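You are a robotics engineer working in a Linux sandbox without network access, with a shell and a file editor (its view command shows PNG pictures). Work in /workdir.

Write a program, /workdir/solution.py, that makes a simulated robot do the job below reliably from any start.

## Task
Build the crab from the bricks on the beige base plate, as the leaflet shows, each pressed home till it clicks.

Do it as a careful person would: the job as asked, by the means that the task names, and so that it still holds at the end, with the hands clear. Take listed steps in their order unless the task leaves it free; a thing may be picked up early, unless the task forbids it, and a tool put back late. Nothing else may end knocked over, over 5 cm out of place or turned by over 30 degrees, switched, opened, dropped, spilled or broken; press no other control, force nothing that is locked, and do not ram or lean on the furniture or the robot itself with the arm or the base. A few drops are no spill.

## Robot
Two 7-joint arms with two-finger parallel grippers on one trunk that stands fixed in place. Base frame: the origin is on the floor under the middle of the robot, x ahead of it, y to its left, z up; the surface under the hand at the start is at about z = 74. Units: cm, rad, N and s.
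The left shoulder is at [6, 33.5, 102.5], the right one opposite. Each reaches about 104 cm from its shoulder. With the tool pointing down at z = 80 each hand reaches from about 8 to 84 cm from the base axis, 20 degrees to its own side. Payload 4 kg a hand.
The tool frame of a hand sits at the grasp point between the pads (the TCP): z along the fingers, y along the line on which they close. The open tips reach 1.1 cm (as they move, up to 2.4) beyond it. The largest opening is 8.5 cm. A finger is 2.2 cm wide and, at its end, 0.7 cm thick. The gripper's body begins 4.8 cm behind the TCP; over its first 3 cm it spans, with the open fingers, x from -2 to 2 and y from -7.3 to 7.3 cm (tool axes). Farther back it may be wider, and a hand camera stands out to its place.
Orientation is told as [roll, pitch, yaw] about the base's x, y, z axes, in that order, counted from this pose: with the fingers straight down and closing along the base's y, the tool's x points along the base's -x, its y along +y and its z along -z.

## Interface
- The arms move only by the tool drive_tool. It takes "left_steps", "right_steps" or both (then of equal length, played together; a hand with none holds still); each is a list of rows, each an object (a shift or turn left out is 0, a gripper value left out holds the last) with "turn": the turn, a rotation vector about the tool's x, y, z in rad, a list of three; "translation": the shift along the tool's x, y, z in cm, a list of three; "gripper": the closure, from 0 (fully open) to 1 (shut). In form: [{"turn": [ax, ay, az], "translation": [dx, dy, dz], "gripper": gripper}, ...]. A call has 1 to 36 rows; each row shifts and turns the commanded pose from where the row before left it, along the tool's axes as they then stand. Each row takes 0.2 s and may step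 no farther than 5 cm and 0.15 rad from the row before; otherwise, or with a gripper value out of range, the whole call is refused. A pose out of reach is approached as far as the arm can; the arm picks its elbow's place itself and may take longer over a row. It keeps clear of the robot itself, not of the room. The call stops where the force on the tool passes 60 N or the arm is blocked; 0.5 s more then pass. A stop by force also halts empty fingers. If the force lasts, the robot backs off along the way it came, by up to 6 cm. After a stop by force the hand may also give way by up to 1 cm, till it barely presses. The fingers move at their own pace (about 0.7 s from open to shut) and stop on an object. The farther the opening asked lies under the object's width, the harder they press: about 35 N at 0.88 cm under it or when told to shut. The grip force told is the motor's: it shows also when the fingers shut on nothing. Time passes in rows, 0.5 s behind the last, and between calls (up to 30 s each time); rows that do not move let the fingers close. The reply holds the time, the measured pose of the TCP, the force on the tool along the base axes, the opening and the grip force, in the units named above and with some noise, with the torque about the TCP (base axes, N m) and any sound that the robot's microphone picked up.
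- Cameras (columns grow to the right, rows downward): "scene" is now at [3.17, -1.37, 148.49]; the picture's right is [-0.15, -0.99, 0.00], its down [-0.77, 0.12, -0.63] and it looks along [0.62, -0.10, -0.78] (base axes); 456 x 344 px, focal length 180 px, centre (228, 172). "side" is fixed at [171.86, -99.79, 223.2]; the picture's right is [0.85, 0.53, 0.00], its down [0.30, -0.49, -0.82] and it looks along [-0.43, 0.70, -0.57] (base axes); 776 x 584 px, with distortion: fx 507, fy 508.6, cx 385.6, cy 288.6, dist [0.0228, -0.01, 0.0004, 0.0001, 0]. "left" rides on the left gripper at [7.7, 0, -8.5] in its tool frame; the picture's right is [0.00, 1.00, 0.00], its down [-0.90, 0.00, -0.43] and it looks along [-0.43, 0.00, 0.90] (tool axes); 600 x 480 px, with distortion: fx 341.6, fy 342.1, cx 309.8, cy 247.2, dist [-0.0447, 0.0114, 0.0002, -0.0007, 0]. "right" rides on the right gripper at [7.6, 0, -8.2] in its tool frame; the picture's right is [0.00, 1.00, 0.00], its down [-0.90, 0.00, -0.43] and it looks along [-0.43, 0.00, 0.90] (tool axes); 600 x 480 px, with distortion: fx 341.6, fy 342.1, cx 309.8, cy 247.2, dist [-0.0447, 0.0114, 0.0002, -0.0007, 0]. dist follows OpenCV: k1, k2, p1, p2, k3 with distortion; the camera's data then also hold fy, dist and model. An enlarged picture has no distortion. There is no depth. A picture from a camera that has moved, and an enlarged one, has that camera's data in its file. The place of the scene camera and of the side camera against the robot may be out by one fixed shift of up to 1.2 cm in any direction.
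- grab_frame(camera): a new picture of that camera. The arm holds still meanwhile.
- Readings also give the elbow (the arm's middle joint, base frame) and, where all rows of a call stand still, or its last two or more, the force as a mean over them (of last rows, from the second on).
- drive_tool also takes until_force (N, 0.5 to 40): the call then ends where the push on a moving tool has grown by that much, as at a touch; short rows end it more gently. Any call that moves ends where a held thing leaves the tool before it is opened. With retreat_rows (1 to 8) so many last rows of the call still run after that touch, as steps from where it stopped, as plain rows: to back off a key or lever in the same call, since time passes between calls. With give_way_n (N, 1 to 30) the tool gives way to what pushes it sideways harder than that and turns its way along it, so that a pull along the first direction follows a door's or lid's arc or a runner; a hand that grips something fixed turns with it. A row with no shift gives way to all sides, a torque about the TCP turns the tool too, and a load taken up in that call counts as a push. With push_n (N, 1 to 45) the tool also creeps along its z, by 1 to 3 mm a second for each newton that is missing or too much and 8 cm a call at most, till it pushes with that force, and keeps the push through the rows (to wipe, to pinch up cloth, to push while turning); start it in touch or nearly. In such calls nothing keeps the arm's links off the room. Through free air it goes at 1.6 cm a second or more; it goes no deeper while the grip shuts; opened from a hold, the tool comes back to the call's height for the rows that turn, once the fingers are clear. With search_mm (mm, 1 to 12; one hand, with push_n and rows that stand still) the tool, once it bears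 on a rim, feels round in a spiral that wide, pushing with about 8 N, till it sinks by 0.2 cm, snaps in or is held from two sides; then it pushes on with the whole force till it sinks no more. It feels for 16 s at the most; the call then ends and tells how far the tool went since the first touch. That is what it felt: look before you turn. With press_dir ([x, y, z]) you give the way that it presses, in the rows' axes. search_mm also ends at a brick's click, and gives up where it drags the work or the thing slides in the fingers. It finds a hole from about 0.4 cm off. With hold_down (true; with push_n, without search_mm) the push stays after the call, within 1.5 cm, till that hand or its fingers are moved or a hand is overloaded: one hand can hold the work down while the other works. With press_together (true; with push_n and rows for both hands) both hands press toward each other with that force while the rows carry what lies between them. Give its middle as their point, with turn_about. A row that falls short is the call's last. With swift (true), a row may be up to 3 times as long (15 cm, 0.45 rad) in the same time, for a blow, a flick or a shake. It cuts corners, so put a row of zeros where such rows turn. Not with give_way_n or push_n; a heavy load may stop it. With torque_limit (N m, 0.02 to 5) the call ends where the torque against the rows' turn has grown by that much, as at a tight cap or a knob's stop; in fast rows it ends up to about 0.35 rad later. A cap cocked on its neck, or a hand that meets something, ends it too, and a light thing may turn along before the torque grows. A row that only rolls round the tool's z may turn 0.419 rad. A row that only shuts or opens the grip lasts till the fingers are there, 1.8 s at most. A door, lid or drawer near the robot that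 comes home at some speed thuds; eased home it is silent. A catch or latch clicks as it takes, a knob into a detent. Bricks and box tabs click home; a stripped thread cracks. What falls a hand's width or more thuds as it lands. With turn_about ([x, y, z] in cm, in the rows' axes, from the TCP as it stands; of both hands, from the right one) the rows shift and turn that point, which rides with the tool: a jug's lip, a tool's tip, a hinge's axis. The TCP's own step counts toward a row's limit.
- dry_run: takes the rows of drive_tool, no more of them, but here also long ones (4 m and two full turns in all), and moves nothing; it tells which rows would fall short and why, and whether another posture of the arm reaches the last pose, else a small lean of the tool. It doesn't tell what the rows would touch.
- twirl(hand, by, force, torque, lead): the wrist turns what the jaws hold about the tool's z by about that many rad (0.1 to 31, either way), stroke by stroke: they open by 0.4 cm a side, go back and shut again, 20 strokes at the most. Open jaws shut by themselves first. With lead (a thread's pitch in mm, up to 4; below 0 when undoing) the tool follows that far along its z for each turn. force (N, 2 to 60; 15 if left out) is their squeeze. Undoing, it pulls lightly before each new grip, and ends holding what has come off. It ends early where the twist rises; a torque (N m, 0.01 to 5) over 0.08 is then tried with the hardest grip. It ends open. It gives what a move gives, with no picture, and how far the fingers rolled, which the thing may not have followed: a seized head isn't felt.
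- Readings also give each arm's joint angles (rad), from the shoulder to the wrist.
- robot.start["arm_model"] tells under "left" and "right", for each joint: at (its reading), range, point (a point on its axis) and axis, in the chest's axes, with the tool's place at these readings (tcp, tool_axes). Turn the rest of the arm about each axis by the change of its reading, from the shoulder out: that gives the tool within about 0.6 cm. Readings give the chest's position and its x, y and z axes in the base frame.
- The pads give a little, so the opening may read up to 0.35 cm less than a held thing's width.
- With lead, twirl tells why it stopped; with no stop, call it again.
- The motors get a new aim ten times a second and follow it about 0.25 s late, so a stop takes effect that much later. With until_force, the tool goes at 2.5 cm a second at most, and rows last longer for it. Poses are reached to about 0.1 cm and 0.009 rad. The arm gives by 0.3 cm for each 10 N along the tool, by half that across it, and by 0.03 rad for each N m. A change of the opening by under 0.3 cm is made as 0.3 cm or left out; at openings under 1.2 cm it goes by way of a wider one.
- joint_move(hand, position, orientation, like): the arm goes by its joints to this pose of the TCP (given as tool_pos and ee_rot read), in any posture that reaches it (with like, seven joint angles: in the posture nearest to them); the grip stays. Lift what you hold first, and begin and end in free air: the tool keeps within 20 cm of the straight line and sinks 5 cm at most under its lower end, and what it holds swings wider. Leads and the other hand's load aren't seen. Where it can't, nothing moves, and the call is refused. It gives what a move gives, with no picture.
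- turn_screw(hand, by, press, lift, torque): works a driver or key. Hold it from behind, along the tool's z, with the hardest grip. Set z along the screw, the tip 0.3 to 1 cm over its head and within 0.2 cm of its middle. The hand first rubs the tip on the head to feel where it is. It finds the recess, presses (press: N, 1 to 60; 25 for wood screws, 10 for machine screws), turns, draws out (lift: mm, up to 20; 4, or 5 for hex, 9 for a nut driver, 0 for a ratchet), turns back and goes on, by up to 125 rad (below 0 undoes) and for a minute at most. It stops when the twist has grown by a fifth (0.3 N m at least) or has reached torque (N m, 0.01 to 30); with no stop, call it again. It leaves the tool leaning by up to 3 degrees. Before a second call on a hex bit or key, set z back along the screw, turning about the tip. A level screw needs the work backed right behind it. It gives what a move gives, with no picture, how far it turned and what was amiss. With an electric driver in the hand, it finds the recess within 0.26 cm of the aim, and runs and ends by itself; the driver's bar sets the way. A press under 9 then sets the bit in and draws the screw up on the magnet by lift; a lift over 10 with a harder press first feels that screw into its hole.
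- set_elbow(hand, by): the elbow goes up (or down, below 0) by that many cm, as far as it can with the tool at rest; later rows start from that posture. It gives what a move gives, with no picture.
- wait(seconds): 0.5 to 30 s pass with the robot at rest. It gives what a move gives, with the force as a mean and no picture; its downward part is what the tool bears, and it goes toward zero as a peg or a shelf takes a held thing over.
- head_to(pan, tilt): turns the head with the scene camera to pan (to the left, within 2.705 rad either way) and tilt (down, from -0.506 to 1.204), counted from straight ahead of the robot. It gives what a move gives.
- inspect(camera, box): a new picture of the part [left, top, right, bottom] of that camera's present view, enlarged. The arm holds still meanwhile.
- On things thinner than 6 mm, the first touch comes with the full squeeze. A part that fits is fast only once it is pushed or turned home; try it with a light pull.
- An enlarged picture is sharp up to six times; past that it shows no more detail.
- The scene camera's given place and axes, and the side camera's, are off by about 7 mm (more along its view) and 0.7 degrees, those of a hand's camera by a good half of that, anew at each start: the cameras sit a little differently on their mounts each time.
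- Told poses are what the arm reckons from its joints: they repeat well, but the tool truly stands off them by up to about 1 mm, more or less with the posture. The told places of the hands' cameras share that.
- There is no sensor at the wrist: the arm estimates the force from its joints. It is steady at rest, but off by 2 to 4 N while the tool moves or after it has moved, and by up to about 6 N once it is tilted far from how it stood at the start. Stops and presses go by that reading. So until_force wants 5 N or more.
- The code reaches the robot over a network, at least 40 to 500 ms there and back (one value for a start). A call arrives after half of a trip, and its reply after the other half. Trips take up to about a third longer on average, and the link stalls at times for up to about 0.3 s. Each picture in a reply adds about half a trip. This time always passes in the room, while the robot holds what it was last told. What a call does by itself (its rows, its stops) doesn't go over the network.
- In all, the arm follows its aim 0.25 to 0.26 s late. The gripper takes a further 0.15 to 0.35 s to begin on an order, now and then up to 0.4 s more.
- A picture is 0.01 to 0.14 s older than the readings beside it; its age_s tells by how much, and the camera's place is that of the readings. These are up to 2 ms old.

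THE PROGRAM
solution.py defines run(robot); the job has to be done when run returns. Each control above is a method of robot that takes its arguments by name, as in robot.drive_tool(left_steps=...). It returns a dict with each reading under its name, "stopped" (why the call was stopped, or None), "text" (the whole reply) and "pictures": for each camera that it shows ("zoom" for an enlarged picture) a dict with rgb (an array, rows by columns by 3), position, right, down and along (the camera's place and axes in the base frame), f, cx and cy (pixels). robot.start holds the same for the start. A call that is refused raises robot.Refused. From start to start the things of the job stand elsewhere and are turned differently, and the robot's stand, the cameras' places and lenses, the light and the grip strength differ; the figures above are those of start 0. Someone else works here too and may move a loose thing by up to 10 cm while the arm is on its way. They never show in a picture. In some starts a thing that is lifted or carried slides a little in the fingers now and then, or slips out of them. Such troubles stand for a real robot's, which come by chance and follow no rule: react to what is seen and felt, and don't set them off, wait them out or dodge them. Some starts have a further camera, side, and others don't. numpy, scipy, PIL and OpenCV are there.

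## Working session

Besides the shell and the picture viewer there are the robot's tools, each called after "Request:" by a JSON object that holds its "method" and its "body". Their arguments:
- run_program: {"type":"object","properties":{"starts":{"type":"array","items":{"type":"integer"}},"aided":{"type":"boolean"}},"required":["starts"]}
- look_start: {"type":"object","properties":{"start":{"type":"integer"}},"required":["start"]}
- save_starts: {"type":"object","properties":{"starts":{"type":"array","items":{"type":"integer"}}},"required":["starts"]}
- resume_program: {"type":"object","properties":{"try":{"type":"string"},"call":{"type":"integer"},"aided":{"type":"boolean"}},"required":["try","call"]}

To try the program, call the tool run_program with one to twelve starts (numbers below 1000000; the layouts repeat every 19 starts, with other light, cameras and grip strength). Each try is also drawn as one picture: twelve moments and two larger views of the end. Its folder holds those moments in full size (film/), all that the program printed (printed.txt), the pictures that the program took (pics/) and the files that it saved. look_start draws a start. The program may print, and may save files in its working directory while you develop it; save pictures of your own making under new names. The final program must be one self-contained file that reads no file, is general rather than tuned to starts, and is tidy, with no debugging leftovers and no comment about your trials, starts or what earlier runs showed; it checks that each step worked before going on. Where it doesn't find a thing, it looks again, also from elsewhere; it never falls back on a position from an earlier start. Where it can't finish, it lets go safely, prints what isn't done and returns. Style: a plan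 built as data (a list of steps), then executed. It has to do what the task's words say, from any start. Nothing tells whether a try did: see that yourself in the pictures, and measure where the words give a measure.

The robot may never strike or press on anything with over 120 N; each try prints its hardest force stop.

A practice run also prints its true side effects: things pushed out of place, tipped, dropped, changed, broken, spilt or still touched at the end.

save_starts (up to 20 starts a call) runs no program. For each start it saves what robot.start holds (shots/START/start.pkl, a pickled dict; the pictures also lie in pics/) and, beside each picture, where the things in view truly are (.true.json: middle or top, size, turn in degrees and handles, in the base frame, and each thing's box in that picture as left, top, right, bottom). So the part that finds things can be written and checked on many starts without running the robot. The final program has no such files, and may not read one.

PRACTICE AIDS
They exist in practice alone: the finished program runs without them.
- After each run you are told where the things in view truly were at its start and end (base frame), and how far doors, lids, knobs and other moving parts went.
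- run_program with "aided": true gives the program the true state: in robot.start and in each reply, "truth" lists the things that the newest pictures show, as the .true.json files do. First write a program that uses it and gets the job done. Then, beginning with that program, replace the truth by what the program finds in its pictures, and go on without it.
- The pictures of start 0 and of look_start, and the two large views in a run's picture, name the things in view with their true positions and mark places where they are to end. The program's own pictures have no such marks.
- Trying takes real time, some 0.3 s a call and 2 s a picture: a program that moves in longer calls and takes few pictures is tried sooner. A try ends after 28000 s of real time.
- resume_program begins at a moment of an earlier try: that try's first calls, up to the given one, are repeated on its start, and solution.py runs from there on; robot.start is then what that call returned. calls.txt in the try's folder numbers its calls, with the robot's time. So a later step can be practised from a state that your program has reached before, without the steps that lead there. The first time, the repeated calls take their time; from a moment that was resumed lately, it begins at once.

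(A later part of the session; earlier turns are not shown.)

```bash
cd /workdir; cat src/2_vision.py
```

```text
# ------------------------------------------------------------------ seeing

# How well each pixel label (in the order OTHER ... UNSEEN) suits a thing of a given colour.
SUITS = {RED: (0.3, -1.5, 1, 0, -0.5, 0, -0.3, 0),
         ORANGE: (0.3, -1.5, 0, 1, 0.7, 0, -0.5, 0),
         BEIGE: (0.3, -1.5, 0, 0.3, 1, 0.6, 0, 0),
         WHITE: (0.5, -1, 0, -0.3, 0.3, 1, -0.3, 0),
         BLACK: (0.5, -0.3, -0.5, -0.5, -0.5, -0.2, 1, 0)}
AREA_LOW, AREA_SIZE = np.array([35.0, -75.0]), np.array([80.0, 140.0])
Thing = namedtuple('Thing', 'kind pose')


def label(smooth):
    """Sorts the pixels by colour, with the turquoise table top as the measure of light."""
    hue, sat, val = cv2.split(cv2.cvtColor(smooth, cv2.COLOR_RGB2HSV))
    hue = (hue + 60) % 360 - 60
    teal = (abs(hue - 180) < 35) & (sat > 0.15) & (val > 60)
    table_sat, table_val = (np.median(sat[teal]), np.median(val[teal])) if teal.sum() > 500 else (0.35, 170)
    labels = np.full(hue.shape, OTHER, np.uint8)
    labels[(sat < 0.25) & (val > 0.55 * table_val)] = WHITE
    labels[(abs(hue - 180) < 32) & (sat > 0.55 * table_sat)] = TABLE
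    labels[(hue > 38) & (hue < 100) & (sat > 0.15)] = BEIGE
    labels[(hue > 12) & (hue <= 38) & (sat > 0.25)] = ORANGE
    labels[(hue <= 12) & (sat > 0.2)] = RED
    labels[(val < 0.3 * table_val) & (sat * val < 0.1 * table_val)] = BLACK
    return labels


def filled(points, shape):
    """A mask of the convex hull of these (column, row) points."""
    mask = np.zeros(shape, np.uint8)
    hull = cv2.convexHull(np.clip(points, -1e4, 1e4).astype(np.float32))
    cv2.fillConvexPoly(mask, np.rint(hull * 16).astype(np.int32), 1, shift=4)
    return mask > 0


def grown(mask, by):
    return cv2.dilate(mask.astype(np.uint8), np.ones((2 * by + 1, 2 * by + 1))) > 0


class View:
    """A picture without distortion from a hand camera."""

    def __init__(self, picture, mount, correction, hand_hulls):
        axes = np.array([picture['right'], picture['down'], picture['along']]).T
        self.told = pose(picture['position'], Rotation.from_matrix(axes).as_matrix())
        self.camera = self.told @ correction
        self.eye = self.camera[:3, 3]
        self.tool = self.told @ np.linalg.inv(mount)
        self.f, self.centre = picture['f'], np.array([picture['cx'], picture['cy']])
        self.smooth = cv2.GaussianBlur(picture['rgb'].astype(np.float32), (0, 0), 0.8)
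        self.labels = label(self.smooth)
        self.covered = np.any([self.mask(apply(self.tool, hull)) for hull in hand_hulls], axis=0)
        self.labels[self.covered] = UNSEEN

    def project(self, points, camera=None):
        camera = self.camera if camera is None else camera
        local = (np.asarray(points) - camera[:3, 3]) @ camera[:3, :3]
        depth = np.maximum(local[..., 2], 0.1)
        return local[..., :2] / depth[..., None] * self.f + self.centre, depth

    def mask(self, points):
        return filled(self.project(points)[0], self.smooth.shape[:2])

    def silhouette(self, thing):
        return self.mask(apply(thing.pose, thing.kind.shape.outer))

    def shows(self, points):
        """Which of these points lie in the picture and clear of the hand."""
        uv, _ = self.project(points)
        inside = (uv > 3).all(axis=1) & (uv < np.array(self.covered.shape[::-1]) - 4).all(axis=1)
        inside[inside] = ~self.covered[uv[inside, 1].astype(int), uv[inside, 0].astype(int)]
        return inside


class Chart:
    """A view's labels laid out on a level plane."""

    def __init__(self, view, z, low, size, cell, labels=None):
        self.view, self.z, self.low, self.cell = view, z, np.array(low), cell
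        rows, columns = np.mgrid[:int(size[1] / cell), :int(size[0] / cell)]
        uv, _ = view.project(np.dstack([low[0] + columns * cell, low[1] + rows * cell, np.full(rows.shape, z)]))
        self.labels = cv2.remap(view.labels if labels is None else labels, np.clip(uv, -9, 9999).astype(np.float32),
                                None, cv2.INTER_NEAREST, borderValue=UNSEEN)

    def cells(self, thing):
        """Where the lines of sight through a thing's corners meet the chart."""
        points, eye = apply(thing.pose, thing.kind.shape.outer), self.view.eye
        spots = eye[:2] + (points[:, :2] - eye[:2]) * ((eye[2] - self.z) / (eye[2] - points[:, 2]))[:, None]
        return (spots - self.low) / self.cell

    def placings(self, parts, guesses):
        """Slides each guessed pose to where the parts' colours suit best; the best come first."""
        scores = {kind.colour: np.array(SUITS[kind.colour], np.float32)[self.labels] for kind, _ in parts}
        found = []
        for T in guesses:
            outlines = [self.cells(thing) for thing in placed(parts, T)]
            corner = np.floor(np.vstack(outlines).min(axis=0))
            stamp = np.zeros(np.ceil(np.vstack(outlines).max(axis=0) - corner)[::-1].astype(int) + 1, np.uint8)
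            for (kind, _), outline in zip(parts, outlines):
                stamp[filled(outline - corner, stamp.shape)] = kind.colour
            if np.all(np.less_equal(stamp.shape, self.labels.shape)):
                total = sum(cv2.matchTemplate(score, (stamp == colour).astype(np.float32), cv2.TM_CCORR)
                            for colour, score in scores.items())
                _, value, _, at = cv2.minMaxLoc(total)
                found.append((value, shifted(T, np.r_[(at - corner) * self.cell, 0])))
        return [T for _, T in sorted(found, key=lambda item: -item[0])]


def alone(kind):
    return [Thing(kind, np.eye(4))]


def placed(parts, T):
    return [Thing(kind, T @ place) for kind, place in parts]


def hidden(eye, points, thing):
    """Which points the thing's body hides from the eye."""
    inverse, planes = np.linalg.inv(thing.pose), thing.kind.shape.planes
    start = apply(inverse, eye)
    height = planes[:, :3] @ start + planes[:, 3] + 0.02
    rate = (apply(inverse, points) - start) @ planes[:, :3].T
    crossing = -height / np.where(rate == 0, 1e-9, rate)
    enter = np.where(rate < 0, crossing, 0).max(axis=1)
    leave = np.where(rate >= 0, crossing, 1).min(axis=1)
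    return enter < np.minimum(leave, 1)


class Edges:
    """The edges that a view should show of parts at the pose T, and the picture's gradients across them."""

    def __init__(self, view, parts, T, blockers, reach):
        things, samples = placed(parts, T), []
        for kind, W in things:
            shape = kind.shape
            sight = apply(np.linalg.inv(W), view.eye) - shape.points
            front1, front2 = (sight * shape.face1).sum(axis=1) > 0, (sight * shape.face2).sum(axis=1) > 0
            sharp = (shape.face1 * shape.face2).sum(axis=1) < 0.95
            keep = np.flatnonzero((front1 != front2) | (front1 & front2 & sharp))
            samples.append((apply(W, shape.points[keep]), shape.tangents[keep] @ W[:3, :3].T, keep < shape.body_samples))
        points, tangents, body = (np.concatenate(column) for column in zip(*samples))
        keep = view.shows(points)
        for thing in [*things, *blockers]:
            keep[keep] = ~hidden(view.eye, points[keep], thing)
        self.points, self.body, self.count = points[keep], body[keep], keep.sum()
        if self.count < 20:
            return
        self.uv, depth = view.project(self.points)
        along = view.project(self.points + 0.01 * tangents[keep])[0] - self.uv
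        normals = along[:, ::-1] * (1, -1) / np.maximum(np.linalg.norm(along, axis=1), 1e-9)[:, None]
        self.scale = view.f / depth
        slant = (normals * (self.uv - view.centre)).sum(axis=1) / view.f
        push = (np.c_[normals, -slant] * self.scale[:, None]) @ view.camera[:3, :3].T
        self.jacobian = np.c_[push, np.cross(self.points - T[:3, 3], push)]
        self.half = int(2 * (reach * self.scale.max() + 3))
        offsets = np.arange(-self.half - 1, self.half + 2) / 2
        grid = (self.uv[:, None] + offsets[:, None] * normals[:, None]).astype(np.float32)
        profile = cv2.remap(view.smooth, grid, None, cv2.INTER_CUBIC, borderMode=cv2.BORDER_REPLICATE)
        self.gradient = np.linalg.norm(profile[:, 2:] - profile[:, :-2], axis=2)

    def best_of(self, steps):
        """The pose step that lays the most samples on strong edges; outline and studs count alike."""
        strength = (self.gradient / (self.gradient + 12)).astype(np.float32)
        strength = cv2.GaussianBlur(strength, (0, 1), max(0.1 * np.median(self.scale), 1))
        rows = np.r_[np.flatnonzero(self.body)[::1 + self.body.sum() // 400],
                     np.flatnonzero(~self.body)[::1 + 2 * (self.count // 1500)]]
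        weights = np.where(self.body[rows], 1 / max(self.body[rows].sum(), 50), 1 / max((~self.body[rows]).sum(), 50))
        merits = [strength[rows, np.clip(np.rint(2 * chunk @ self.jacobian[rows].T).astype(int) + self.half, 0, 2 * self.half)] @ weights
                  for chunk in np.array_split(steps, 1 + len(steps) // 1000)]
        return steps[np.concatenate(merits).argmax()]

    def match(self, width):
        """For each sample: how many pixels off the nearest strong edge lies, and a weight from 0 to 1."""
        g = self.gradient
        offsets = np.arange(-self.half + 1, self.half) / 2
        peak = (g[:, 1:-1] >= g[:, :-2]) & (g[:, 1:-1] > g[:, 2:])
        spread = np.maximum(width * self.scale, 0.8)[:, None]
        merit = peak * g[:, 1:-1] / (g[:, 1:-1] + 8) * np.exp(-0.5 * (offsets / spread) ** 2)
        rows, best = np.arange(self.count), merit.argmax(axis=1)
        a, b, c = g[rows, best], g[rows, best + 1], g[rows, best + 2]
        return offsets[best] + 0.25 * np.clip((c - a) / np.maximum(2 * b - a - c, 1e-6), -1, 1), merit[rows, best]


# outline: the mean weight of the body's edges; evidence: the sum of all weights above what grain gives.
Fit = namedtuple('Fit', 'pose outline evidence')
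SLIDE_AND_SPIN = np.eye(6)[[0, 1, 5]]


def fit(views, parts, T, leeway, reach=0.0, twist=0.0, blockers=(), ways=SLIDE_AND_SPIN):
    """Lays the parts' edges on those of the views, starting from T.

    It first tries shifts up to reach along the first two ways and turns up to twist about the third.
    leeway tells how far T may be off along and about its own axes.
    """
    start, axes = T, np.kron(np.eye(2), T[:3, :3])
    stiffness = axes @ np.diag(np.maximum(leeway, 1e-4) ** -2.0) @ axes.T
    if reach:
        sweep = twist * max(kind.shape.radius for kind, _ in parts)
        edges = Edges(views[0], parts, T, blockers, 1.5 * reach + sweep)
        if edges.count >= 20:
            shifts = np.linspace(-reach, reach, 2 * int(reach / 0.06) + 1)
            turns = np.linspace(-twist, twist, 2 * int(sweep / 0.08) + 1) if sweep > 0.08 else [0]
            T = nudged(T, edges.best_of(np.stack(np.meshgrid(shifts, shifts, turns), axis=-1).reshape(-1, 3) @ ways))
    for width in (0.1, 0.07, 0.05, 0.04, 0.04, 0.04):
        sets = [Edges(view, parts, T, blockers, 2.5 * width) for view in views]
        sets = [(edges.jacobian, edges.body, *edges.match(width)) for edges in sets if edges.count >= 20]
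        if not sets:
            return Fit(T, 0.0, 0.0)
        jacobian, body, offset, weight = (np.concatenate(column) for column in zip(*sets))
        weighted = jacobian.T * weight / 4
        T = nudged(T, np.linalg.solve(weighted @ jacobian + stiffness, weighted @ offset - stiffness @ step_between(start, T)))
    return Fit(T, weight[body].sum() / max(body.sum(), 20), (weight - 0.4).sum())


def level(sideways, height, tilt, yaw):
    """The leeway of a thing that stands level."""
    return sideways, sideways, height, tilt, tilt, yaw


def suitability(view, things):
    """How well the colours within the things' silhouettes suit them (1 at best), and the share unseen."""
    expected = np.zeros(view.labels.shape, np.uint8)
    for thing in things:
        expected[view.silhouette(thing)] = thing.kind.colour
    seen = (expected > 0) & (view.labels != UNSEEN)
    score = sum(np.array(SUITS[colour])[view.labels[seen & (expected == colour)]].sum() for colour in SUITS)
    corners = np.vstack([apply(thing.pose, thing.kind.shape.outer) for thing in things])
    return score / max(seen.sum(), 1), 1 - view.shows(corners).mean()


def find_work(view, parts, z, near=None, blockers=()):
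    """The pose of the plate with what is built on it, sought about the pose near; None if it is not in view."""
    labels = view.labels.copy()
    for thing in blockers:
        labels[grown(view.silhouette(thing), 3)] = UNSEEN
    if near is None:
        chart = Chart(view, z + PLATE_H, AREA_LOW, AREA_SIZE, 0.3, labels)
        near, yaws = flat(*view.tool[:2, 3], z, 0), np.arange(-np.pi, 0, 0.04)
    else:
        chart = Chart(view, z + PLATE_H, near[:2, 3] - 27, (54, 54), 0.25, labels)
        yaws = yaw_of(near) + np.arange(-0.6, 0.61, 0.04)
    guesses = chart.placings(parts, [flat(*near[:2, 3], z, yaw) for yaw in yaws])
    if not guesses:
        return None
    guess = chart.placings(parts, [nudged(guesses[0], np.array([0, 0, 0, 0, 0, a])) for a in np.linspace(-0.04, 0.04, 5)])[0]
    for reach in (0.6, 0.2):
        result = fit([view], parts, guess, level(1, 0.3, 0.01, 0.05), reach, reach / 20, blockers)
        guess = result.pose
    if result.outline > 0.45 and result.evidence > 30 and suitability(view, placed(parts, guess))[0] > 0.4:
        return guess
    return None


def find_bricks(view, z, known=()):
    """The upright bricks that lie on the table in full view, leaving out the known things."""
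    labels = view.labels.copy()
    for thing in known:
        labels[grown(view.silhouette(thing), 2) & (labels != UNSEEN)] = OTHER
    cell, found = 0.125, []
    whole = Chart(view, z + 1, AREA_LOW, AREA_SIZE, cell, labels)
    for colour in (RED, ORANGE, WHITE, BLACK):
        blobs = cv2.morphologyEx((whole.labels == colour).astype(np.uint8), cv2.MORPH_OPEN, np.ones((3, 3)))
        count, index, stats, _ = cv2.connectedComponentsWithStats(blobs)
        for i in range(1, count):
            x, y, w, h, area = stats[i]
            if (0.6 if colour == BLACK else 3) < area * cell ** 2 < 200:
                x0, y0 = max(x - 30, 0), max(y - 30, 0)
                blob = index[y0:y + h + 30, x0:x + w + 30] == i
                chart = Chart(view, z + 1, AREA_LOW + cell * np.array([x0, y0]), cell * np.array(blob.shape[::-1]), cell, labels)
                for brick in explain_blob(chart, blob, colour, z):
                    if all(apart(brick.pose, other.pose) > 1.4 for other in found):
                        found.append(brick)
    return found


def explain_blob(chart, blob, colour, z):
    """Takes bricks off a patch of colour, the best supported first, till none is left."""
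    view, bricks = chart.view, []
    around = grown(blob, 4)
    if (chart.labels[around & ~blob] == TABLE).mean() < 0.2:
        return bricks
    chart.labels[~grown(blob, 8) & (chart.labels == colour)] = TABLE
    while blob.sum() * chart.cell ** 2 > (0.6 if colour == BLACK else 6 if bricks else 3):
        middle = chart.low + np.argwhere(blob).mean(axis=0)[::-1] * chart.cell
        trials = []
        for kind in (k for k in KINDS if k.colour == colour):
            spins = kind is not BLACK_ROUND
            yaws = np.linspace(0, kind.period, max(1, int(kind.period * kind.shape.radius / 0.45)), endpoint=False)
            tried = []
            for T in chart.placings(alone(kind), [flat(*middle, z, yaw) for yaw in yaws]):
                if len(tried) < 4 and all(abs(wrap(yaw_of(T) - yaw, kind.period)) > 0.9 for yaw in tried):
                    tried.append(yaw_of(T))
                    result = fit([view], alone(kind), T, level(1, 0.1, 0.005, 0.3 * spins), 0.4, 0.15 * spins, bricks)
                    trials.append((result, Thing(kind, result.pose)))
        if not trials:
            break
        result, brick = max(trials, key=lambda trial: trial[0].evidence)
        suits, unseen = suitability(view, [brick])
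        if result.outline < 0.47 or suits < (0.15 if colour == BLACK else 0.3) or unseen > 0.05:
            break
        bricks.append(brick)
        taken = filled(chart.cells(brick), blob.shape)
        chart.labels[taken] = UNSEEN
        rest = cv2.morphologyEx((blob & ~grown(taken, 2)).astype(np.uint8), cv2.MORPH_OPEN, np.ones((5, 5))) > 0
        if rest.sum() >= blob.sum():
            break
        blob = rest
    return bricks



def heights(things, low, cell, count, z):
    """A square map of the height at which something laid on the things would rest."""
    ys, xs = np.mgrid[:count, :count] * cell
    ground = np.full(xs.shape, z, np.float32)
    for kind, T in things:
        local = apply(np.linalg.inv(T), np.dstack([xs + low[0], ys + low[1], np.full(xs.shape, T[2, 3])]))
        roofs = kind.shape.planes[kind.shape.planes[:, 2] > 0.1]
        top = (-(local[..., :2] @ roofs[:, :2].T + roofs[:, 3]) / roofs[:, 2]).min(axis=2)
        top += STUD_H * (top > kind.shape.size[2] - STUD_H - 0.01)
        ground = np.where((abs(local[..., :2]) < kind.shape.size[:2] - 0.2).all(axis=2), np.maximum(ground, T[2, 3] + top), ground)
    return ground


def unexplained(view, colour, known):
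    """A score for each pixel: above 0 where it has the colour, though no known thing accounts for it."""
    score = np.array(SUITS[colour], np.float32)[view.labels]
    for thing in known:
        inside = grown(view.silhouette(thing), 1)
        suits = np.array(SUITS[thing.kind.colour], np.float32)[view.labels]
        score[inside & (suits >= score)] = -0.5 if thing.kind is PLATE else 0 if thing.kind.colour == colour else -0.3
    return score


def find_stray(views, kind, near, known, z):
    """A brick that rests in any attitude near a place; None if nothing there looks like it.

    Many trial poses, each let down on the known things, climb toward the best match of colours and
    edges in all views; the best of them, also turned over, are then fitted exactly.
    """
    shape, random = kind.shape, np.random.default_rng(0)
    cell, count = 0.15, 240
    low = near[:2] - cell * count / 2
    ground = heights(known, low, cell, count, z)
    middle = shape.size * UP / 2
    rim = np.r_[:shape.body_samples:max(1, shape.body_samples // 90), shape.body_samples:len(shape.points):8]
    skin, normals, areas = shape.skin(random, 90)
    pictures = []
    for view in views:
        gx, gy = (cv2.Sobel(view.smooth, cv2.CV_32F, *order) / 8 for order in ((1, 0), (0, 1)))
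        tensor = np.dstack([(gx * gx).sum(axis=2), (gx * gy).sum(axis=2), (gy * gy).sum(axis=2)])
        tensor /= (tensor[..., 0] + tensor[..., 2] + 60)[..., None]
        layers = np.dstack([unexplained(view, kind.colour, known), tensor * ~view.covered[..., None]])
        pictures.append(np.pad(cv2.GaussianBlur(layers, (0, 0), 1.2), ((1, 1), (1, 1), (0, 0))))

    def judge(xy, rotations):
        """The middles of the trial bricks once let down, and their merits."""
        def turned(vectors):
            return vectors.astype(np.float32) @ rotations.transpose(0, 2, 1).astype(np.float32)

        def read(view, picture, points):
            uv = np.clip(np.rint(view.project(points)[0]).astype(int) + 1, 0, np.array(picture.shape[1::-1]) - 1)
            return picture[uv[..., 1], uv[..., 0]]

        edge, faces = turned(shape.points[rim] - middle), turned(normals)
        cells = np.clip(np.rint((edge[..., :2] + (xy - low)[:, None]) / cell).astype(int), 0, count - 1)
        centres = np.c_[xy, (ground[cells[..., 1], cells[..., 0]] - edge[..., 2]).max(axis=1)]
        edge, surface = edge + centres[:, None], turned(skin - middle) + centres[:, None]
        merit = 0
        for view, picture in zip(views, pictures):
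            sight = (view.eye - centres) / np.linalg.norm(view.eye - centres, axis=1)[:, None]
            merit += (np.maximum(faces @ sight[..., None], 0)[..., 0] * read(view, picture, surface)[..., 0]) @ areas
            local = (sight[:, None] @ rotations)[:, 0]
            front1, front2 = local @ shape.face1[rim].T > 0, local @ shape.face2[rim].T > 0
            shown = front1 | (front2 & (rim < shape.body_samples))
            along = view.project(edge + 0.01 * turned(shape.tangents[rim]))[0] - view.project(edge)[0]
            tx, ty = np.moveaxis(along / (np.linalg.norm(along, axis=2)[..., None] + 1e-9), 2, 0)
            _, xx, xy_, yy = np.moveaxis(read(view, picture, edge), 2, 0)
            merit += (shown * (ty * ty * xx - 2 * tx * ty * xy_ + tx * tx * yy - 0.15)).mean(axis=1) * areas.sum() * 0.6
        return centres, merit

    def judge_all(xy, turns):
        results = [judge(xy[i:i + 1500], turns[i:i + 1500].as_matrix()) for i in range(0, len(xy), 1500)]
        return (np.concatenate(column) for column in zip(*results))

    trials = 24000
    lying = Rotation.concatenate([Rotation.align_vectors([-UP], [plane[:3]])[0] for plane in shape.planes] + [Rotation.identity()] * 3)
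    turns = Rotation.from_rotvec(random.normal(0, 0.4, (trials, 3)) * (random.random((trials, 1)) < 0.4)) * \
        Rotation.from_rotvec(random.uniform(-np.pi, np.pi, (trials, 1)) * UP) * lying[random.integers(len(lying), size=trials)]
    centres, merit = judge_all(near[:2] + random.normal(0, 3.5, (trials, 2)), turns)
    for spread, keep in zip(np.geomspace(0.7, 0.08, 14), np.geomspace(600, 60, 14).astype(int)):
        best = np.argsort(-merit)[:keep]
        parents = np.repeat(best, 6000 // keep)
        jolts = random.normal(0, spread, (len(parents), 5)) * (random.random((len(parents), 5)) < 0.6)
        jolts[::6000 // keep] = 0
        turns = Rotation.from_rotvec(jolts[:, 2:] / (shape.radius + 0.5)) * turns[parents]
        centres, merit = judge_all(centres[parents, :2] + jolts[:, :2], turns)
        winners = merit.reshape(keep, -1).argmax(axis=1) + np.arange(keep) * (6000 // keep)
        centres, merit, turns = centres[winners], merit[winners], turns[winners]

    starts = []
    for i in np.argsort(-merit):
        T = pose(centres[i], turns[i].as_matrix())
        if len(starts) < 6 and all(np.linalg.norm(step_between(T, other)) > 0.5 for other in starts):
            starts.append(T)
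    flips = [np.eye(3)] + [turn(np.pi * axis) for axis in np.eye(3)]
    results = [fit(views, alone(kind), T @ pose(rotation=flip) @ pose(-middle), (0.5, 0.5, 0.5, 0.15, 0.15, 0.15 * (kind is not BLACK_ROUND)),
                   blockers=known) for T in starts for flip in flips]
    result = max(results, key=lambda result: result.evidence)
    brick = Thing(kind, result.pose)
    suits = np.mean([suitability(view, [brick])[0] for view in views])
    return brick if result.outline > 0.45 and suits > 0.2 else None
```

```bash
cd /workdir; cat src/3_hand.py src/4_scene.py
```

```text
# ------------------------------------------------------------------ the arms

FINGERS_DOWN = pose(rotation=np.diag([-1.0, 1.0, -1.0]))
MAX_WIDTH = 8.5
PRESS_WIDTH = 0.95    # at this opening one fingertip stands on each row of studs
TABLE_HEIGHT = 74.0   # about; each hand feels for it
WRIST_LENGTH, ARM_LENGTH = 31.0, 72.6


def tip_length(width):
    """How far the fingertips reach beyond the TCP at this opening."""
    return np.sqrt(5.715 ** 2 - (width / 2 - 0.55) ** 2) - 3.34


def hand_hulls(width, margin=0.0):
    """Convex pieces (tool axes) that enclose the pads, the links and the palm."""
    tip, half = tip_length(width), width / 2
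    pad = [(half - margin, tip + margin / 2), (half + 0.75 + margin, tip + margin / 2), (half + 1.5 + margin, tip - 1.2),
           (half + 2.0 + margin, tip - 3.9), (half - margin, tip - 3.9)]
    links = [(half + 0.3 - margin, tip - 3.7), (half + 2.3 + margin, tip - 3.7), (half + 4.2 + margin, tip - 4.0),
             (half / 2 + 5.3 + margin, -8), (1.2 - margin, -8), (min(half, 1.6) - margin, -5.2)]
    hulls = [[(x, side * y, z) for x in (-depth - margin / 2, depth + margin / 2) for y, z in outline]
             for side in (1, -1) for outline, depth in ((pad, 1.1), (links, 1.45))]
    return hulls + [[(x, y, z) for x in (-2, 2) for y in (-4, 4) for z in (-4.8, -8)]]


def upright(x, y, z, yaw):
    """The pose of a tool that points straight down; at yaw 0 its camera is on the robot's side."""
    return flat(x, y, z, yaw) @ FINGERS_DOWN


class Hand:
    def __init__(self, robot, name):
        self.robot, self.name, self.side = robot, name, 1 if name == 'left' else -1
        self.readings = robot.start
        self.shoulder = np.add(robot.start['chest position'], robot.start['arm_model'][name]['point'][1])
        self.aim = self.tool
        self.correction, self.table = np.eye(4), TABLE_HEIGHT
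        picture = robot.grab_frame(camera=name)['pictures'][name]
        axes = np.array([picture['right'], picture['down'], picture['along']]).T
        self.mount = np.linalg.inv(self.tool) @ pose(picture['position'], Rotation.from_matrix(axes).as_matrix())
        self.box = [0, 0, *picture['rgb'].shape[1::-1]]
        self.calibrated = self.parked = self.clicked = False
        self.idle_force = self.force

    @property
    def tool(self):
        rotation = Rotation.from_euler('xyz', self.readings[self.name + '_ee_rot']).as_matrix()
        return pose(self.readings[self.name + '_tool_pos'], rotation) @ FINGERS_DOWN

    @property
    def width(self):
        return self.readings[self.name + '_width']

    @property
    def force(self):
        return np.array(self.readings[self.name + '_wrist_force'])

    def outward(self, position):
        way = np.r_[position[:2] - self.shoulder[:2], 0]
        return way / np.linalg.norm(way)

    def bearing(self, position):
        way = self.outward(position)
        return np.arctan2(way[1], way[0])

    def winding(self, T):
        """How far the wrist is turned away from its stop at the tool pose T."""
        return (self.side * (yaw_of(T @ FINGERS_DOWN) - self.bearing(T[:3, 3])) + 0.35) % (2 * np.pi) - 0.35

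    def slack(self, T):
        """By how much the arm could stretch farther at the tool pose T."""
        return ARM_LENGTH - np.linalg.norm(T[:3, 3] - WRIST_LENGTH * T[:3, 2] - self.shoulder)

    def reaches(self, T):
        return self.slack(T) > 0 and 0.1 < self.winding(T) < 5.6

    def facing_out(self, x, y, z, lean=0.0, winding=0.4):
        """An easy tool pose with the camera toward the shoulder and the fingers leant outward."""
        T = upright(x, y, z, self.bearing(np.array([x, y])) + self.side * winding)
        return nudged(T, np.r_[0, 0, 0, lean * np.cross(self.outward(T[:3, 3]), UP)])

    def drive(self, rows, **options):
        """Runs rows; True unless the call was stopped."""
        self.parked = False
        for first in range(0, len(rows), 36):
            self.readings = self.robot.drive_tool(**{self.name + '_steps': rows[first:first + 36]}, **options)
            self.clicked |= 'click' in str(self.readings.get('heard', ''))
            if self.readings['stopped']:
                self.aim = self.tool
                return False
        return True

    def line(self, A, B, pace):
        """Tool poses from A to B; the wrist turns the way that does not pass its stop."""
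        yaws = [self.bearing(T[:3, 3]) + self.side * self.winding(T) for T in (A, B)]
        leans = [turn_vector(T[:3, :3] @ upright(0, 0, 0, yaw)[:3, :3].T) for T, yaw in zip((A, B), yaws)]
        count = int(max(np.linalg.norm(B[:3, 3] - A[:3, 3]) / pace,
                        (abs(yaws[1] - yaws[0]) + np.linalg.norm(leans[1] - leans[0])) / 0.14)) + 1
        return [nudged(upright(*state[:4]), np.r_[0, 0, 0, state[4:]]) for state in
                np.linspace(np.r_[A[:3, 3], yaws[0], leans[0]], np.r_[B[:3, 3], yaws[1], leans[1]], count + 1)[1:]]

    def move(self, *stages, width=None, pace=4.0, rest=0, **options):
        """Goes through the stages: tool poses, or openings to wait for. width is taken on the way."""
        rows = []
        for stage in stages:
            if np.isscalar(stage):
                rows.append({'gripper': closure(stage)})
                continue
            for T in self.line(self.aim, stage, pace):
                step = np.linalg.inv(self.aim) @ T
                rows.append({'translation': step[:3, 3].tolist(), 'turn': turn_vector(step[:3, :3]).tolist()})
                self.aim = T
        if width is not None:
            rows[0]['gripper'] = closure(width)
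        return self.drive(rows + [{}] * rest, **options)

    def aim_for(self, goal):
        """The aim that brings the tool to a goal nearby, allowing for how far it now stands off its aim."""
        step = step_between(self.tool, goal)
        return nudged(self.aim, np.r_[step[:3], step[3:] * (np.linalg.norm(step[3:]) > 0.006)])

    def feel(self, goal, beyond, force=5.0):
        """Comes straight down on the goal and at most this far beyond it; True if it met something."""
        aim, self.idle_force = self.aim_for(goal), self.force
        return not self.move(at_height(aim, self.aim[2, 3] - 0.1), shifted(aim, -beyond * UP), pace=0.35, until_force=force)

    def push(self, limit, then, travel=1.0):
        """From a light touch, pushes down till a brick clicks, the force reaches the limit or the tool has gone this far.

        The arm sags outward under load, so the aim is drawn toward the shoulder as it goes down.
        """
        touch, stand = self.aim, self.tool
        for _ in range(8):
            force = self.force - self.idle_force
            if self.clicked or force[2] > limit - 3 or stand[2, 3] - self.tool[2, 3] > travel:
                break
            depth = min((limit - force[2]) / 16, 0.7)
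            sideways = 0.012 * force * (1, 1, 0) - 0.36 * depth * self.outward(stand[:3, 3])
            self.move(shifted(self.aim, sideways - depth * UP), pace=0.4, rest=2)
        relaxed = at_height(touch, self.tool[2, 3] + 0.05)
        self.move(relaxed, *(stage if np.isscalar(stage) else shifted(relaxed, stage) for stage in then), pace=1.5)

    def look(self):
        picture = self.robot.inspect(camera=self.name, box=self.box)['pictures']['zoom']
        return View(picture, self.mount, self.correction, hand_hulls(self.width, 0.12 if self.calibrated else 0.6))


def closure(width):
    return float(np.clip(1 - width / MAX_WIDTH, 0, 1))

# ------------------------------------------------------------------ what is where

MAP_CELL = 0.5


def gap(points, thing):
    """The least distance from the points to the box about a thing; below 0 inside it."""
    half = thing.kind.shape.size * (1, 1, 0.5)
    outside = abs(apply(np.linalg.inv(thing.pose), points) - half[2] * UP) - half
    return (np.linalg.norm(np.maximum(outside, 0), axis=1) + np.minimum(outside.max(axis=1), 0)).min()


def footprint(thing, margin=0.0):
    """Points all over the ground that a thing covers."""
    xs, ys = (np.linspace(-h, h, int(2 * h) + 2) for h in thing.kind.shape.size[:2] + margin)
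    return apply(thing.pose, [(x, y, 0) for x in xs for y in ys])


def map_cells(points):
    return (np.asarray(points)[..., :2] - AREA_LOW) / MAP_CELL


def look_up(grid, points):
    cells = np.clip(np.rint(map_cells(points)).astype(int), 0, np.array(grid.shape[::-1]) - 1)
    return grid[cells[..., 1], cells[..., 0]]


def distances_to(mask):
    return np.minimum(cv2.distanceTransform((~mask).astype(np.uint8), cv2.DIST_L2, 5) * MAP_CELL, 20)


def opened(mask, size):
    return cv2.morphologyEx(mask.astype(np.uint8), cv2.MORPH_OPEN, np.ones((size, size))) > 0


class Scene:
    """What the cameras have shown so far: the work, the loose bricks and the bare table."""

    def __init__(self):
        self.work, self.built, self.bricks = None, [], []
        self.table = np.zeros((AREA_SIZE[::-1] / MAP_CELL).astype(int), bool)
        self.to_low = self.to_tall = distances_to(self.table)

    def parts(self):
        return alone(PLATE) + [Thing(step.kind, seat_of(step)) for step in self.built]

    def work_things(self):
        return [] if self.work is None else placed(self.parts(), self.work)

    def things(self):
        return self.work_things() + self.bricks

    def forget(self, brick):
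        self.bricks = [other for other in self.bricks if other is not brick]

    def update(self, view, z, held=()):
        """Takes in a view; returns the things that it showed."""
        seen = []
        work = find_work(view, self.parts(), z, self.work, held)
        if work is not None and view.shows(apply(work, PLATE.shape.studs)).mean() > 0.4:
            self.work = work
            seen.append(Thing(PLATE, work))
        found = find_bricks(view, z, [*self.work_things(), *held])
        kept = [brick for brick in self.bricks if all(gap(footprint(brick) + UP, new) > 0 for new in found)
                and suitability(view, [brick])[0] > -0.2]
        self.bricks = kept + found
        self.chart_table(view, z, [*self.work_things(), *found] if seen else found)
        return seen + found

    def chart_table(self, view, z, things):
        """Whatever amid the table top is neither table nor a known thing counts as an obstacle."""
        chart = Chart(view, z, AREA_LOW, AREA_SIZE, MAP_CELL)
        self.table |= opened(chart.labels == TABLE, 3)
        for thing in things:
            self.table |= grown(filled(chart.cells(thing), self.table.shape), 1)
        _, index, stats, _ = cv2.connectedComponentsWithStats(self.table.astype(np.uint8))
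        if len(stats) > 1:
            top = index == 1 + stats[1:, cv2.CC_STAT_AREA].argmax()
            obstacles = filled(np.argwhere(top)[:, ::-1], top.shape) & ~self.table
            self.to_low, self.to_tall = distances_to(opened(obstacles, 5)), distances_to(opened(obstacles, 15))

    def clearance(self, points, z, but=None):
        """How near these points of a hand come to anything on the table."""
        gaps = [gap(points, thing) for thing in self.things()
                if thing is not but and np.linalg.norm(thing.pose[:2, 3] - points[0, :2]) < 30]
        return min(*gaps, look_up(self.to_tall, points).min(), look_up(self.to_low, points[points[:, 2] < z + 3]).min(initial=9))

    def free_room(self, things):
        """For each map cell: how far it lies from these things, obstacles and the table's edge."""
        taken = ~cv2.morphologyEx(self.table.astype(np.uint8), cv2.MORPH_CLOSE, np.ones((5, 5))).astype(bool)
        for thing in things:
            taken |= filled(map_cells(footprint(thing)), taken.shape)
        return distances_to(taken)

    def top_along(self, A, B):
        """The height of the tallest thing that a hand passes between two poses."""
        path = np.linspace(A[:3, 3], B[:3, 3], 30)
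        return max((thing.pose[2, 3] + thing.kind.shape.size[2] for thing in self.things()
                    if gap(np.c_[path[:, :2], np.full(30, thing.pose[2, 3])], thing) < 7), default=-np.inf)


def calibrate(views, sightings, z):
    """The camera's true pose on its mount, such that all views agree on where the things stand.

    sightings holds, for each view, the things that it showed.
    """
    things, marks = [], []
    for view, seen in zip(views, sightings):
        for thing in seen:
            shape = thing.kind.shape
            T = fit([view], alone(thing.kind), thing.pose, level(1, 0.5, 0.02, 0.1), blockers=[t for t in seen if t is not thing]).pose
            index = next((i for i, other in enumerate(things) if other.kind is thing.kind and apart(other.pose, T) < 2.5), len(things))
            if index == len(things):
                things.append(Thing(thing.kind, T))
            twist = yaw_of(things[index].pose) - yaw_of(T)
            T = T @ flat(0, 0, 0, twist if thing.kind is BLACK_ROUND else twist - wrap(twist, thing.kind.period))
            points = np.vstack([shape.outer[::1 + len(shape.outer) // 8], shape.studs[::3]])
            points = points[view.shows(apply(T, points))]
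            marks.append((view, index, points, view.project(apply(T, points))[0]))
    counts = np.bincount([index for _, index, _, _ in marks], minlength=1)
    if sum(len(points) for _, index, points, _ in marks if counts[index] > 1) < 60:
        return None

    def misfit(x):
        correction, places = nudged(np.eye(4), x[:6]), x[6:].reshape(-1, 3)
        errors = [view.project(apply(flat(*places[index, :2], z, places[index, 2]), points), view.told @ correction)[0] - uv
                  for view, index, points, uv in marks]
        return np.r_[np.concatenate(errors).ravel(), x[:3] / 0.5, x[3:6] / 0.007]

    guess = np.concatenate([np.zeros(6)] + [np.r_[T[:2, 3], yaw_of(T)] for _, T in things])
    return nudged(np.eye(4), least_squares(misfit, guess, loss='soft_l1', x_scale='jac').x[:6])
```

```bash
cd /workdir; sed -n 1,290p src/5_job.py
```

```text
# ------------------------------------------------------------------ gripping

TIP_HEIGHT = 0.7      # of the fingertips over the underside of a gripped brick
FINGER_PLAY = 1.3     # by which the open fingers are wider than what they are to grip
LOOK_BACK = 9.0       # how far a hand stands off a brick to look at it

# tool: the hand's pose; brick: the brick's pose that goes with it; width: of what is gripped.
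Grip = namedtuple('Grip', 'tool brick width')


class Setback(Exception):
    """Something went otherwise than planned; the step starts again from a fresh look."""


class Stuck(Exception):
    """The job cannot be finished."""


def hand_points(width):
    """Points (tool axes) on the parts of a hand that may meet something beside a brick."""
    tip, half = tip_length(width), width / 2
    outline = np.array([(half, tip), (half + 0.75, tip), (half + 1.4, tip - 1.2), (half + 1.9, tip - 3.5), (half + 4.0, tip - 4.0)])
    outline = np.vstack([np.linspace(a, b, 4) for a, b in zip(outline, outline[1:])])
    fingers = [(x, side * y, z) for x in (-1.1, 0, 1.1) for side in (1, -1) for y, z in outline]
    return np.array(fingers + [(x, y, -6.5) for x in (5, 8, 11) for y in (-2.5, 0, 2.5)])


def hold_pose(kind, spin, by_studs=False, slide=0.0):
    """The tool's pose in a brick's axes, and the width that it grips."""
    width = PITCH + 2 * STUD_R if by_studs else 2 * kind.shape.size[int(abs(np.cos(spin)) > 0.5)]
    height = BRICK_H + 0.12 if by_studs else TIP_HEIGHT
    return upright(kind.hold + slide, 0, height + tip_length(width), spin), width


def press_places(kind):
    """Where along a brick, and how high, the fingertips press it: as near over its middle as its top allows."""
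    on_studs = (kind.shape.studs[:, 0].mean() + 0.5 * bool(kind.hold), kind.shape.size[2])
    return [(0.9, BRICK_H - 0.25), on_studs] if kind is RED_LONG_SLOPE else [on_studs]


def likenesses(brick):
    """The poses at which a brick looks just as it lies."""
    return [brick.pose @ flat(0, 0, 0, yaw) for yaw in np.arange(0, 2 * np.pi - 0.01, brick.kind.period)]


def backed(tool, by):
    return tool @ pose((0, 0, -by))


def leaned(hand, grip):
    """The grip with the fingers leant outward as far as the arm needs to reach it; None if it cannot."""
    tip = tip_length(grip.width)
    point, axis = apply(grip.tool, (0, 0, tip)), np.cross(hand.outward(grip.tool[:3, 3]), UP)
    for lean in np.arange(0, 0.7, 0.02):
        rotation = turn(lean * axis) @ grip.tool[:3, :3]
        dip = ((grip.width + FINGER_PLAY) / 2 + 0.75) * abs(rotation[2, 1]) + 1.1 * abs(rotation[2, 0])
        tool = backed(pose(point + max(0, dip + 0.1 - TIP_HEIGHT) * UP, rotation), tip)
        if min(hand.slack(tool), hand.slack(backed(tool, LOOK_BACK))) > 0:
            return grip._replace(tool=tool) if hand.reaches(tool) else None
    return None


# ------------------------------------------------------------------ the job

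class Job:
    def __init__(self, robot):
        self.hands = [Hand(robot, 'right'), Hand(robot, 'left')]
        self.builder, self.scene = self.hands[0], Scene()
        self.hand_over = None
        self.holder = self.held = None      # the hand with a brick, and that brick in the tool's axes
        self.strays = []                    # bricks that got away, each where it was last known

    # -------------------------------------------------- getting about

    def travel(self, hand, goal, width=None):
        """Takes a hand to the goal, over everything on the way, with the other hand out of it."""
        for other in self.hands:
            if other is not hand:
                self.park(other)
        self.pass_over(hand, goal, width)

    def pass_over(self, hand, goal, width=None):
        below = apply(self.held.pose, self.held.kind.shape.corners)[:, 2].max() + 0.3 if hand is self.holder else 2.5
        height = max(self.scene.top_along(hand.aim, goal), hand.table + 1.5) + below + 0.8
        path = [backed(T, (T[2, 3] - height) / T[2, 2]) for T in (hand.aim, goal) if T[2, 3] < height - 0.05]
        arrived = hand.move(*path, goal, width=width, rest=1)
        self.check_hold()
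        if not arrived:
            raise Setback('the %s hand was stopped on its way' % hand.name)

    def check_hold(self):
        if self.holder and self.holder.width < 1.0:
            self.strays.append(Thing(self.held.kind, self.holder.tool @ self.held.pose))
            self.holder = self.held = None
            raise Setback('the %s slipped out of the fingers' % self.strays[-1].kind.name)

    def park(self, hand):
        if not hand.parked:
            self.pass_over(hand, hand.facing_out(50, 36 * hand.side, hand.table + 20, winding=hand.winding(hand.aim)))
            hand.parked = True

    def look(self, hand):
        view = hand.look()
        held = [Thing(self.held.kind, view.tool @ self.held.pose)] if hand is self.holder else []
        return view, self.scene.update(view, hand.table, held)

    def survey(self, shift=0.0, views=3):
        """Each hand looks over its half of the table, near and far."""
        for hand in sorted(self.hands, key=lambda hand: hand.parked):
            for x, y, lean in ((56, 20 + shift, 0.0), (72, 28 - shift, 0.2), (70, 8 + shift, 0.3))[:views]:
                self.travel(hand, hand.facing_out(x, y * hand.side, hand.table + 24, lean), width=MAX_WIDTH)
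                self.look(hand)

    # -------------------------------------------------- getting ready

    def get_ready(self):
        for shift, views in ((0, 1), (0, 3), (8, 3), (-8, 3)):
            self.survey(shift, views)
            if self.scene.work is not None:
                break
        else:
            raise Stuck('the base plate is not to be seen')
        self.builder = min(self.hands, key=lambda hand: np.linalg.norm(hand.shoulder - self.scene.work[:3, 3]))
        for hand in sorted(self.hands, key=lambda hand: hand.parked):
            self.tune(hand)
        self.scene.bricks = []
        self.survey()

    def tune(self, hand):
        """Feels the table's height, and finds how the hand's camera sits from views all round one place."""
        own = [brick.pose[:3, 3] for brick in self.scene.bricks if brick.pose[1, 3] * hand.side > 0]
        place = self.scene.work[:3, 3] if hand is self.builder or not own else np.median(own, axis=0)
        place = place - hand.outward(place) * max(np.linalg.norm((place - hand.shoulder)[:2]) - 63, 0)
        room = self.scene.free_room(self.scene.things())
        spots = AREA_LOW + MAP_CELL * np.argwhere(room >= min(3.5, room.max()))[:, ::-1]
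        spot = spots[np.linalg.norm(spots - (place - 5 * hand.outward(place))[:2], axis=1).argmin()]
        self.travel(hand, hand.facing_out(*spot, hand.table + 4.5), width=1.0)
        if not hand.feel(hand.tool, 6):
            raise Stuck('the table is not where it should be')
        hand.table = hand.tool[2, 3] - tip_length(hand.width)
        for height in (16, 21):
            views, sightings = [], []
            for winding in (0.5, 2.6, 4.7):
                T = hand.facing_out(*place[:2], hand.table + height, winding=winding)
                self.travel(hand, shifted(T, -4 * T[:3, 0]), width=MAX_WIDTH)
                view, seen = self.look(hand)
                views.append(view)
                sightings.append(seen)
            correction = calibrate(views, sightings, hand.table)
            if correction is not None:
                hand.correction, hand.calibrated = correction, True
                return
        raise Stuck('the %s camera shows too little to steer by' % hand.name)

    # -------------------------------------------------- the plate

    def seat_tool(self, step, spin, work=None):
        work = self.scene.work if work is None else work
        return work @ seat_of(step) @ hold_pose(step.kind, spin, step.by_studs)[0]

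    def plate_slack(self, work, steps):
        return min(self.builder.slack(backed(self.seat_tool(step, 0, work), 5)) for step in steps)

    def look_at_work(self):
        """Finds the work anew, from higher up and all over the table if need be."""
        hand = self.builder
        for height, winding in ((14, hand.winding(hand.aim)), (22, 0.4)):
            place = self.scene.work[:3, 3]
            T = hand.facing_out(*place[:2], hand.table + height, winding=np.clip(winding, 0.3, 5.4))
            T = shifted(T, -3 * T[:3, 0])
            self.travel(hand, shifted(T, hand.outward(place) * min(hand.slack(T) - 1, 0)))
            view, seen = self.look(hand)
            if any(thing.kind is PLATE for thing in seen):
                return view
        last, self.scene.work = self.scene.work, None
        self.survey()
        if self.scene.work is None:
            raise Stuck('the base plate is not to be seen')
        self.scene.work = self.scene.work @ flat(0, 0, 0, np.pi * (abs(wrap(yaw_of(last) - yaw_of(self.scene.work))) > np.pi / 2))
        raise Setback('the base plate was moved')

    def lay_out(self, steps):
        """Brings the plate well within the builder's reach and clears a place for handing bricks over."""
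        for _ in range(4):
            goal = self.plate_goal(steps)
            sweep = [Thing(PLATE, shifted(self.scene.work, t * (goal - self.scene.work)[:3, 3])) for t in np.linspace(0, 1, 5)]
            self.hand_over = self.hand_over_place(sweep[-1])
            if apart(goal, self.scene.work) < 1:
                return
            for brick in list(self.scene.bricks):
                if min(gap(footprint(brick) + 0.5 * UP, plate) for plate in sweep) < 0.8:
                    self.set_aside(brick, sweep)
            self.drag_plate(goal)
        if self.plate_slack(self.scene.work, steps) < 0:
            raise Stuck('the base plate cannot be brought within reach')

    def plate_goal(self, steps):
        work = self.scene.work
        room = self.scene.free_room([])
        if self.plate_slack(work, steps) > 2 and look_up(room, footprint(Thing(PLATE, work))).min() > 0:
            return work
        costs = []
        for shift in itertools.product(np.arange(-20.0, 9), np.arange(-12.0, 13), [0]):
            plate = Thing(PLATE, shifted(work, shift))
            if look_up(room, apply(plate.pose, PLATE.shape.corners)).min() > 1:
                nearness = [max(0, 3 - gap(footprint(brick) + 0.5 * UP, plate)) for brick in self.scene.bricks
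                            if apart(brick.pose, plate.pose) < 20]
                costs.append((np.linalg.norm(shift) + sum(nearness) + 8 * max(0, 4 - self.plate_slack(plate.pose, steps)), plate.pose))
        return min(costs, key=lambda item: item[0], default=(0, work))[1]

    def hand_over_place(self, plate):
        """A stretch of table beside the plate that both hands reach, as a plate-high thing to keep free."""
        room = self.scene.free_room([plate])
        spots = AREA_LOW + MAP_CELL * np.argwhere(room > 0)[:, ::-1]
        farthest = np.max([np.linalg.norm(spots - hand.shoulder[:2], axis=1) for hand in self.hands], axis=0)
        merit = np.minimum(look_up(room, spots), 6) - np.maximum(farthest - 66, 0) - 0.01 * farthest
        return Thing(HAND_OVER, flat(*spots[merit.argmax()], self.builder.table, 0))

    def drag_plate(self, goal):
        """Draws the work along the table with the fingertips pressed on it."""
        hand = self.builder
        way = (goal - self.scene.work)[:3, 3] * (1, 1, 0)
        self.look_at_work()
        options = []
        for thing, spin in itertools.product(self.scene.work_things(), np.arange(4) * np.pi / 2):
            if len(thing.kind.shape.studs) >= 8:
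                top = thing.pose @ upright(0, 0, thing.kind.shape.size[2] + tip_length(PRESS_WIDTH), spin)
                grip = leaned(hand, Grip(top, thing.pose, PRESS_WIDTH))
                if grip and hand.reaches(shifted(grip.tool, way)) and \
                        self.scene.clearance(apply(shifted(grip.tool, 0.5 * UP), hand_points(PRESS_WIDTH)), hand.table) > 0.2:
                    options.append((apart(top, self.scene.work) + 0.1 * hand.winding(top), grip.tool))
        if not options:
            raise Stuck('the work offers no place to draw it by')
        tool = min(options, key=lambda option: option[0])[1]
        self.travel(hand, shifted(tool, 0.8 * UP), width=PRESS_WIDTH)
        if hand.feel(tool, 1):
            hand.move(shifted(hand.aim, way), pace=0.5, push_n=9)
        hand.move(shifted(hand.aim, 3 * UP), rest=1)
        hand.aim = hand.tool
        self.look_at_work()

    # -------------------------------------------------- fetching bricks

    def room_for(self, hand, grip, brick):
        return self.scene.clearance(apply(grip.tool, hand_points(grip.width + FINGER_PLAY)), hand.table, brick)

    def building_grip(self, step, brick):
        """An upright grip with which the builder can take the brick straight to its seat, or None."""
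        hand, options = self.builder, []
        for spin in (0, np.pi):
            seat_tool = self.seat_tool(step, spin)
            hold, width = hold_pose(step.kind, spin, step.by_studs)
            for T in likenesses(brick):
                grip = Grip(T @ hold, T, width)
                if hand.reaches(seat_tool) and hand.reaches(backed(grip.tool, LOOK_BACK)):
                    room = self.room_for(hand, grip, brick)
                    if room > 0.1:
                        off_plate = apart(seat_tool @ hand.mount, self.scene.work)
                        winding = abs(hand.winding(seat_tool) - hand.winding(grip.tool))
                        options.append((0.2 * off_plate + 0.2 * winding - 3 * min(room, 0.8), grip))
        return min(options, key=lambda option: option[0], default=(0, None))[1]

    def fetching_grip(self, hand, brick):
        """The safest grip by which a hand can lift the brick, with its cost; None if there is none."""
        shape, options = brick.kind.shape, []
        ends = not brick.kind.hold and shape.size[1] < shape.size[0] < 3.3
        holds = [(spin, slide) for spin in (0, np.pi) for slide in (0, 0.3 * shape.size[0], -0.3 * shape.size[0])
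                 if not (brick.kind.hold and slide > 0)] + [(np.pi / 2, 0), (-np.pi / 2, 0)] * bool(ends)
        for T, (spin, slide) in itertools.product(likenesses(brick) if brick.kind.period < np.pi else [brick.pose], holds):
            hold, width = hold_pose(brick.kind, spin, slide=slide)
            grip = leaned(hand, Grip(T @ hold, T, width))
            if grip:
                room = self.room_for(hand, grip, brick)
                skew, lean = abs(grip.tool[2, 1]), abs(grip.tool[2, 0])
                turning = abs(hand.winding(grip.tool) - hand.winding(hand.aim))
                options.append((6 * skew + 2 * lean + 0.5 * abs(slide) + 0.05 * (width + turning)
                                - 4 * min(room, 0.6) + 10 * (room < 0), grip))
        return min(options, key=lambda option: option[0], default=(np.inf, None))

    def best_fetch(self, bricks):
        options = [(*self.fetching_grip(hand, brick), hand, brick) for hand in self.hands for brick in bricks]
        cost, grip, hand, brick = min(options, key=lambda option: option[0] + 0.2 * (option[2] is not self.builder))
        if grip is None:
            raise Stuck('a %s lies out of reach' % brick.kind.name)
        return hand, brick, grip

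    def look_closely(self, hand, brick, grip):
        """Looks at a brick from over its grip; returns the grip fitted to where it truly lies."""
        self.travel(hand, backed(grip.tool, LOOK_BACK), width=min(grip.width + FINGER_PLAY + 1, MAX_WIDTH))
        for found in self.look(hand)[1]:
```

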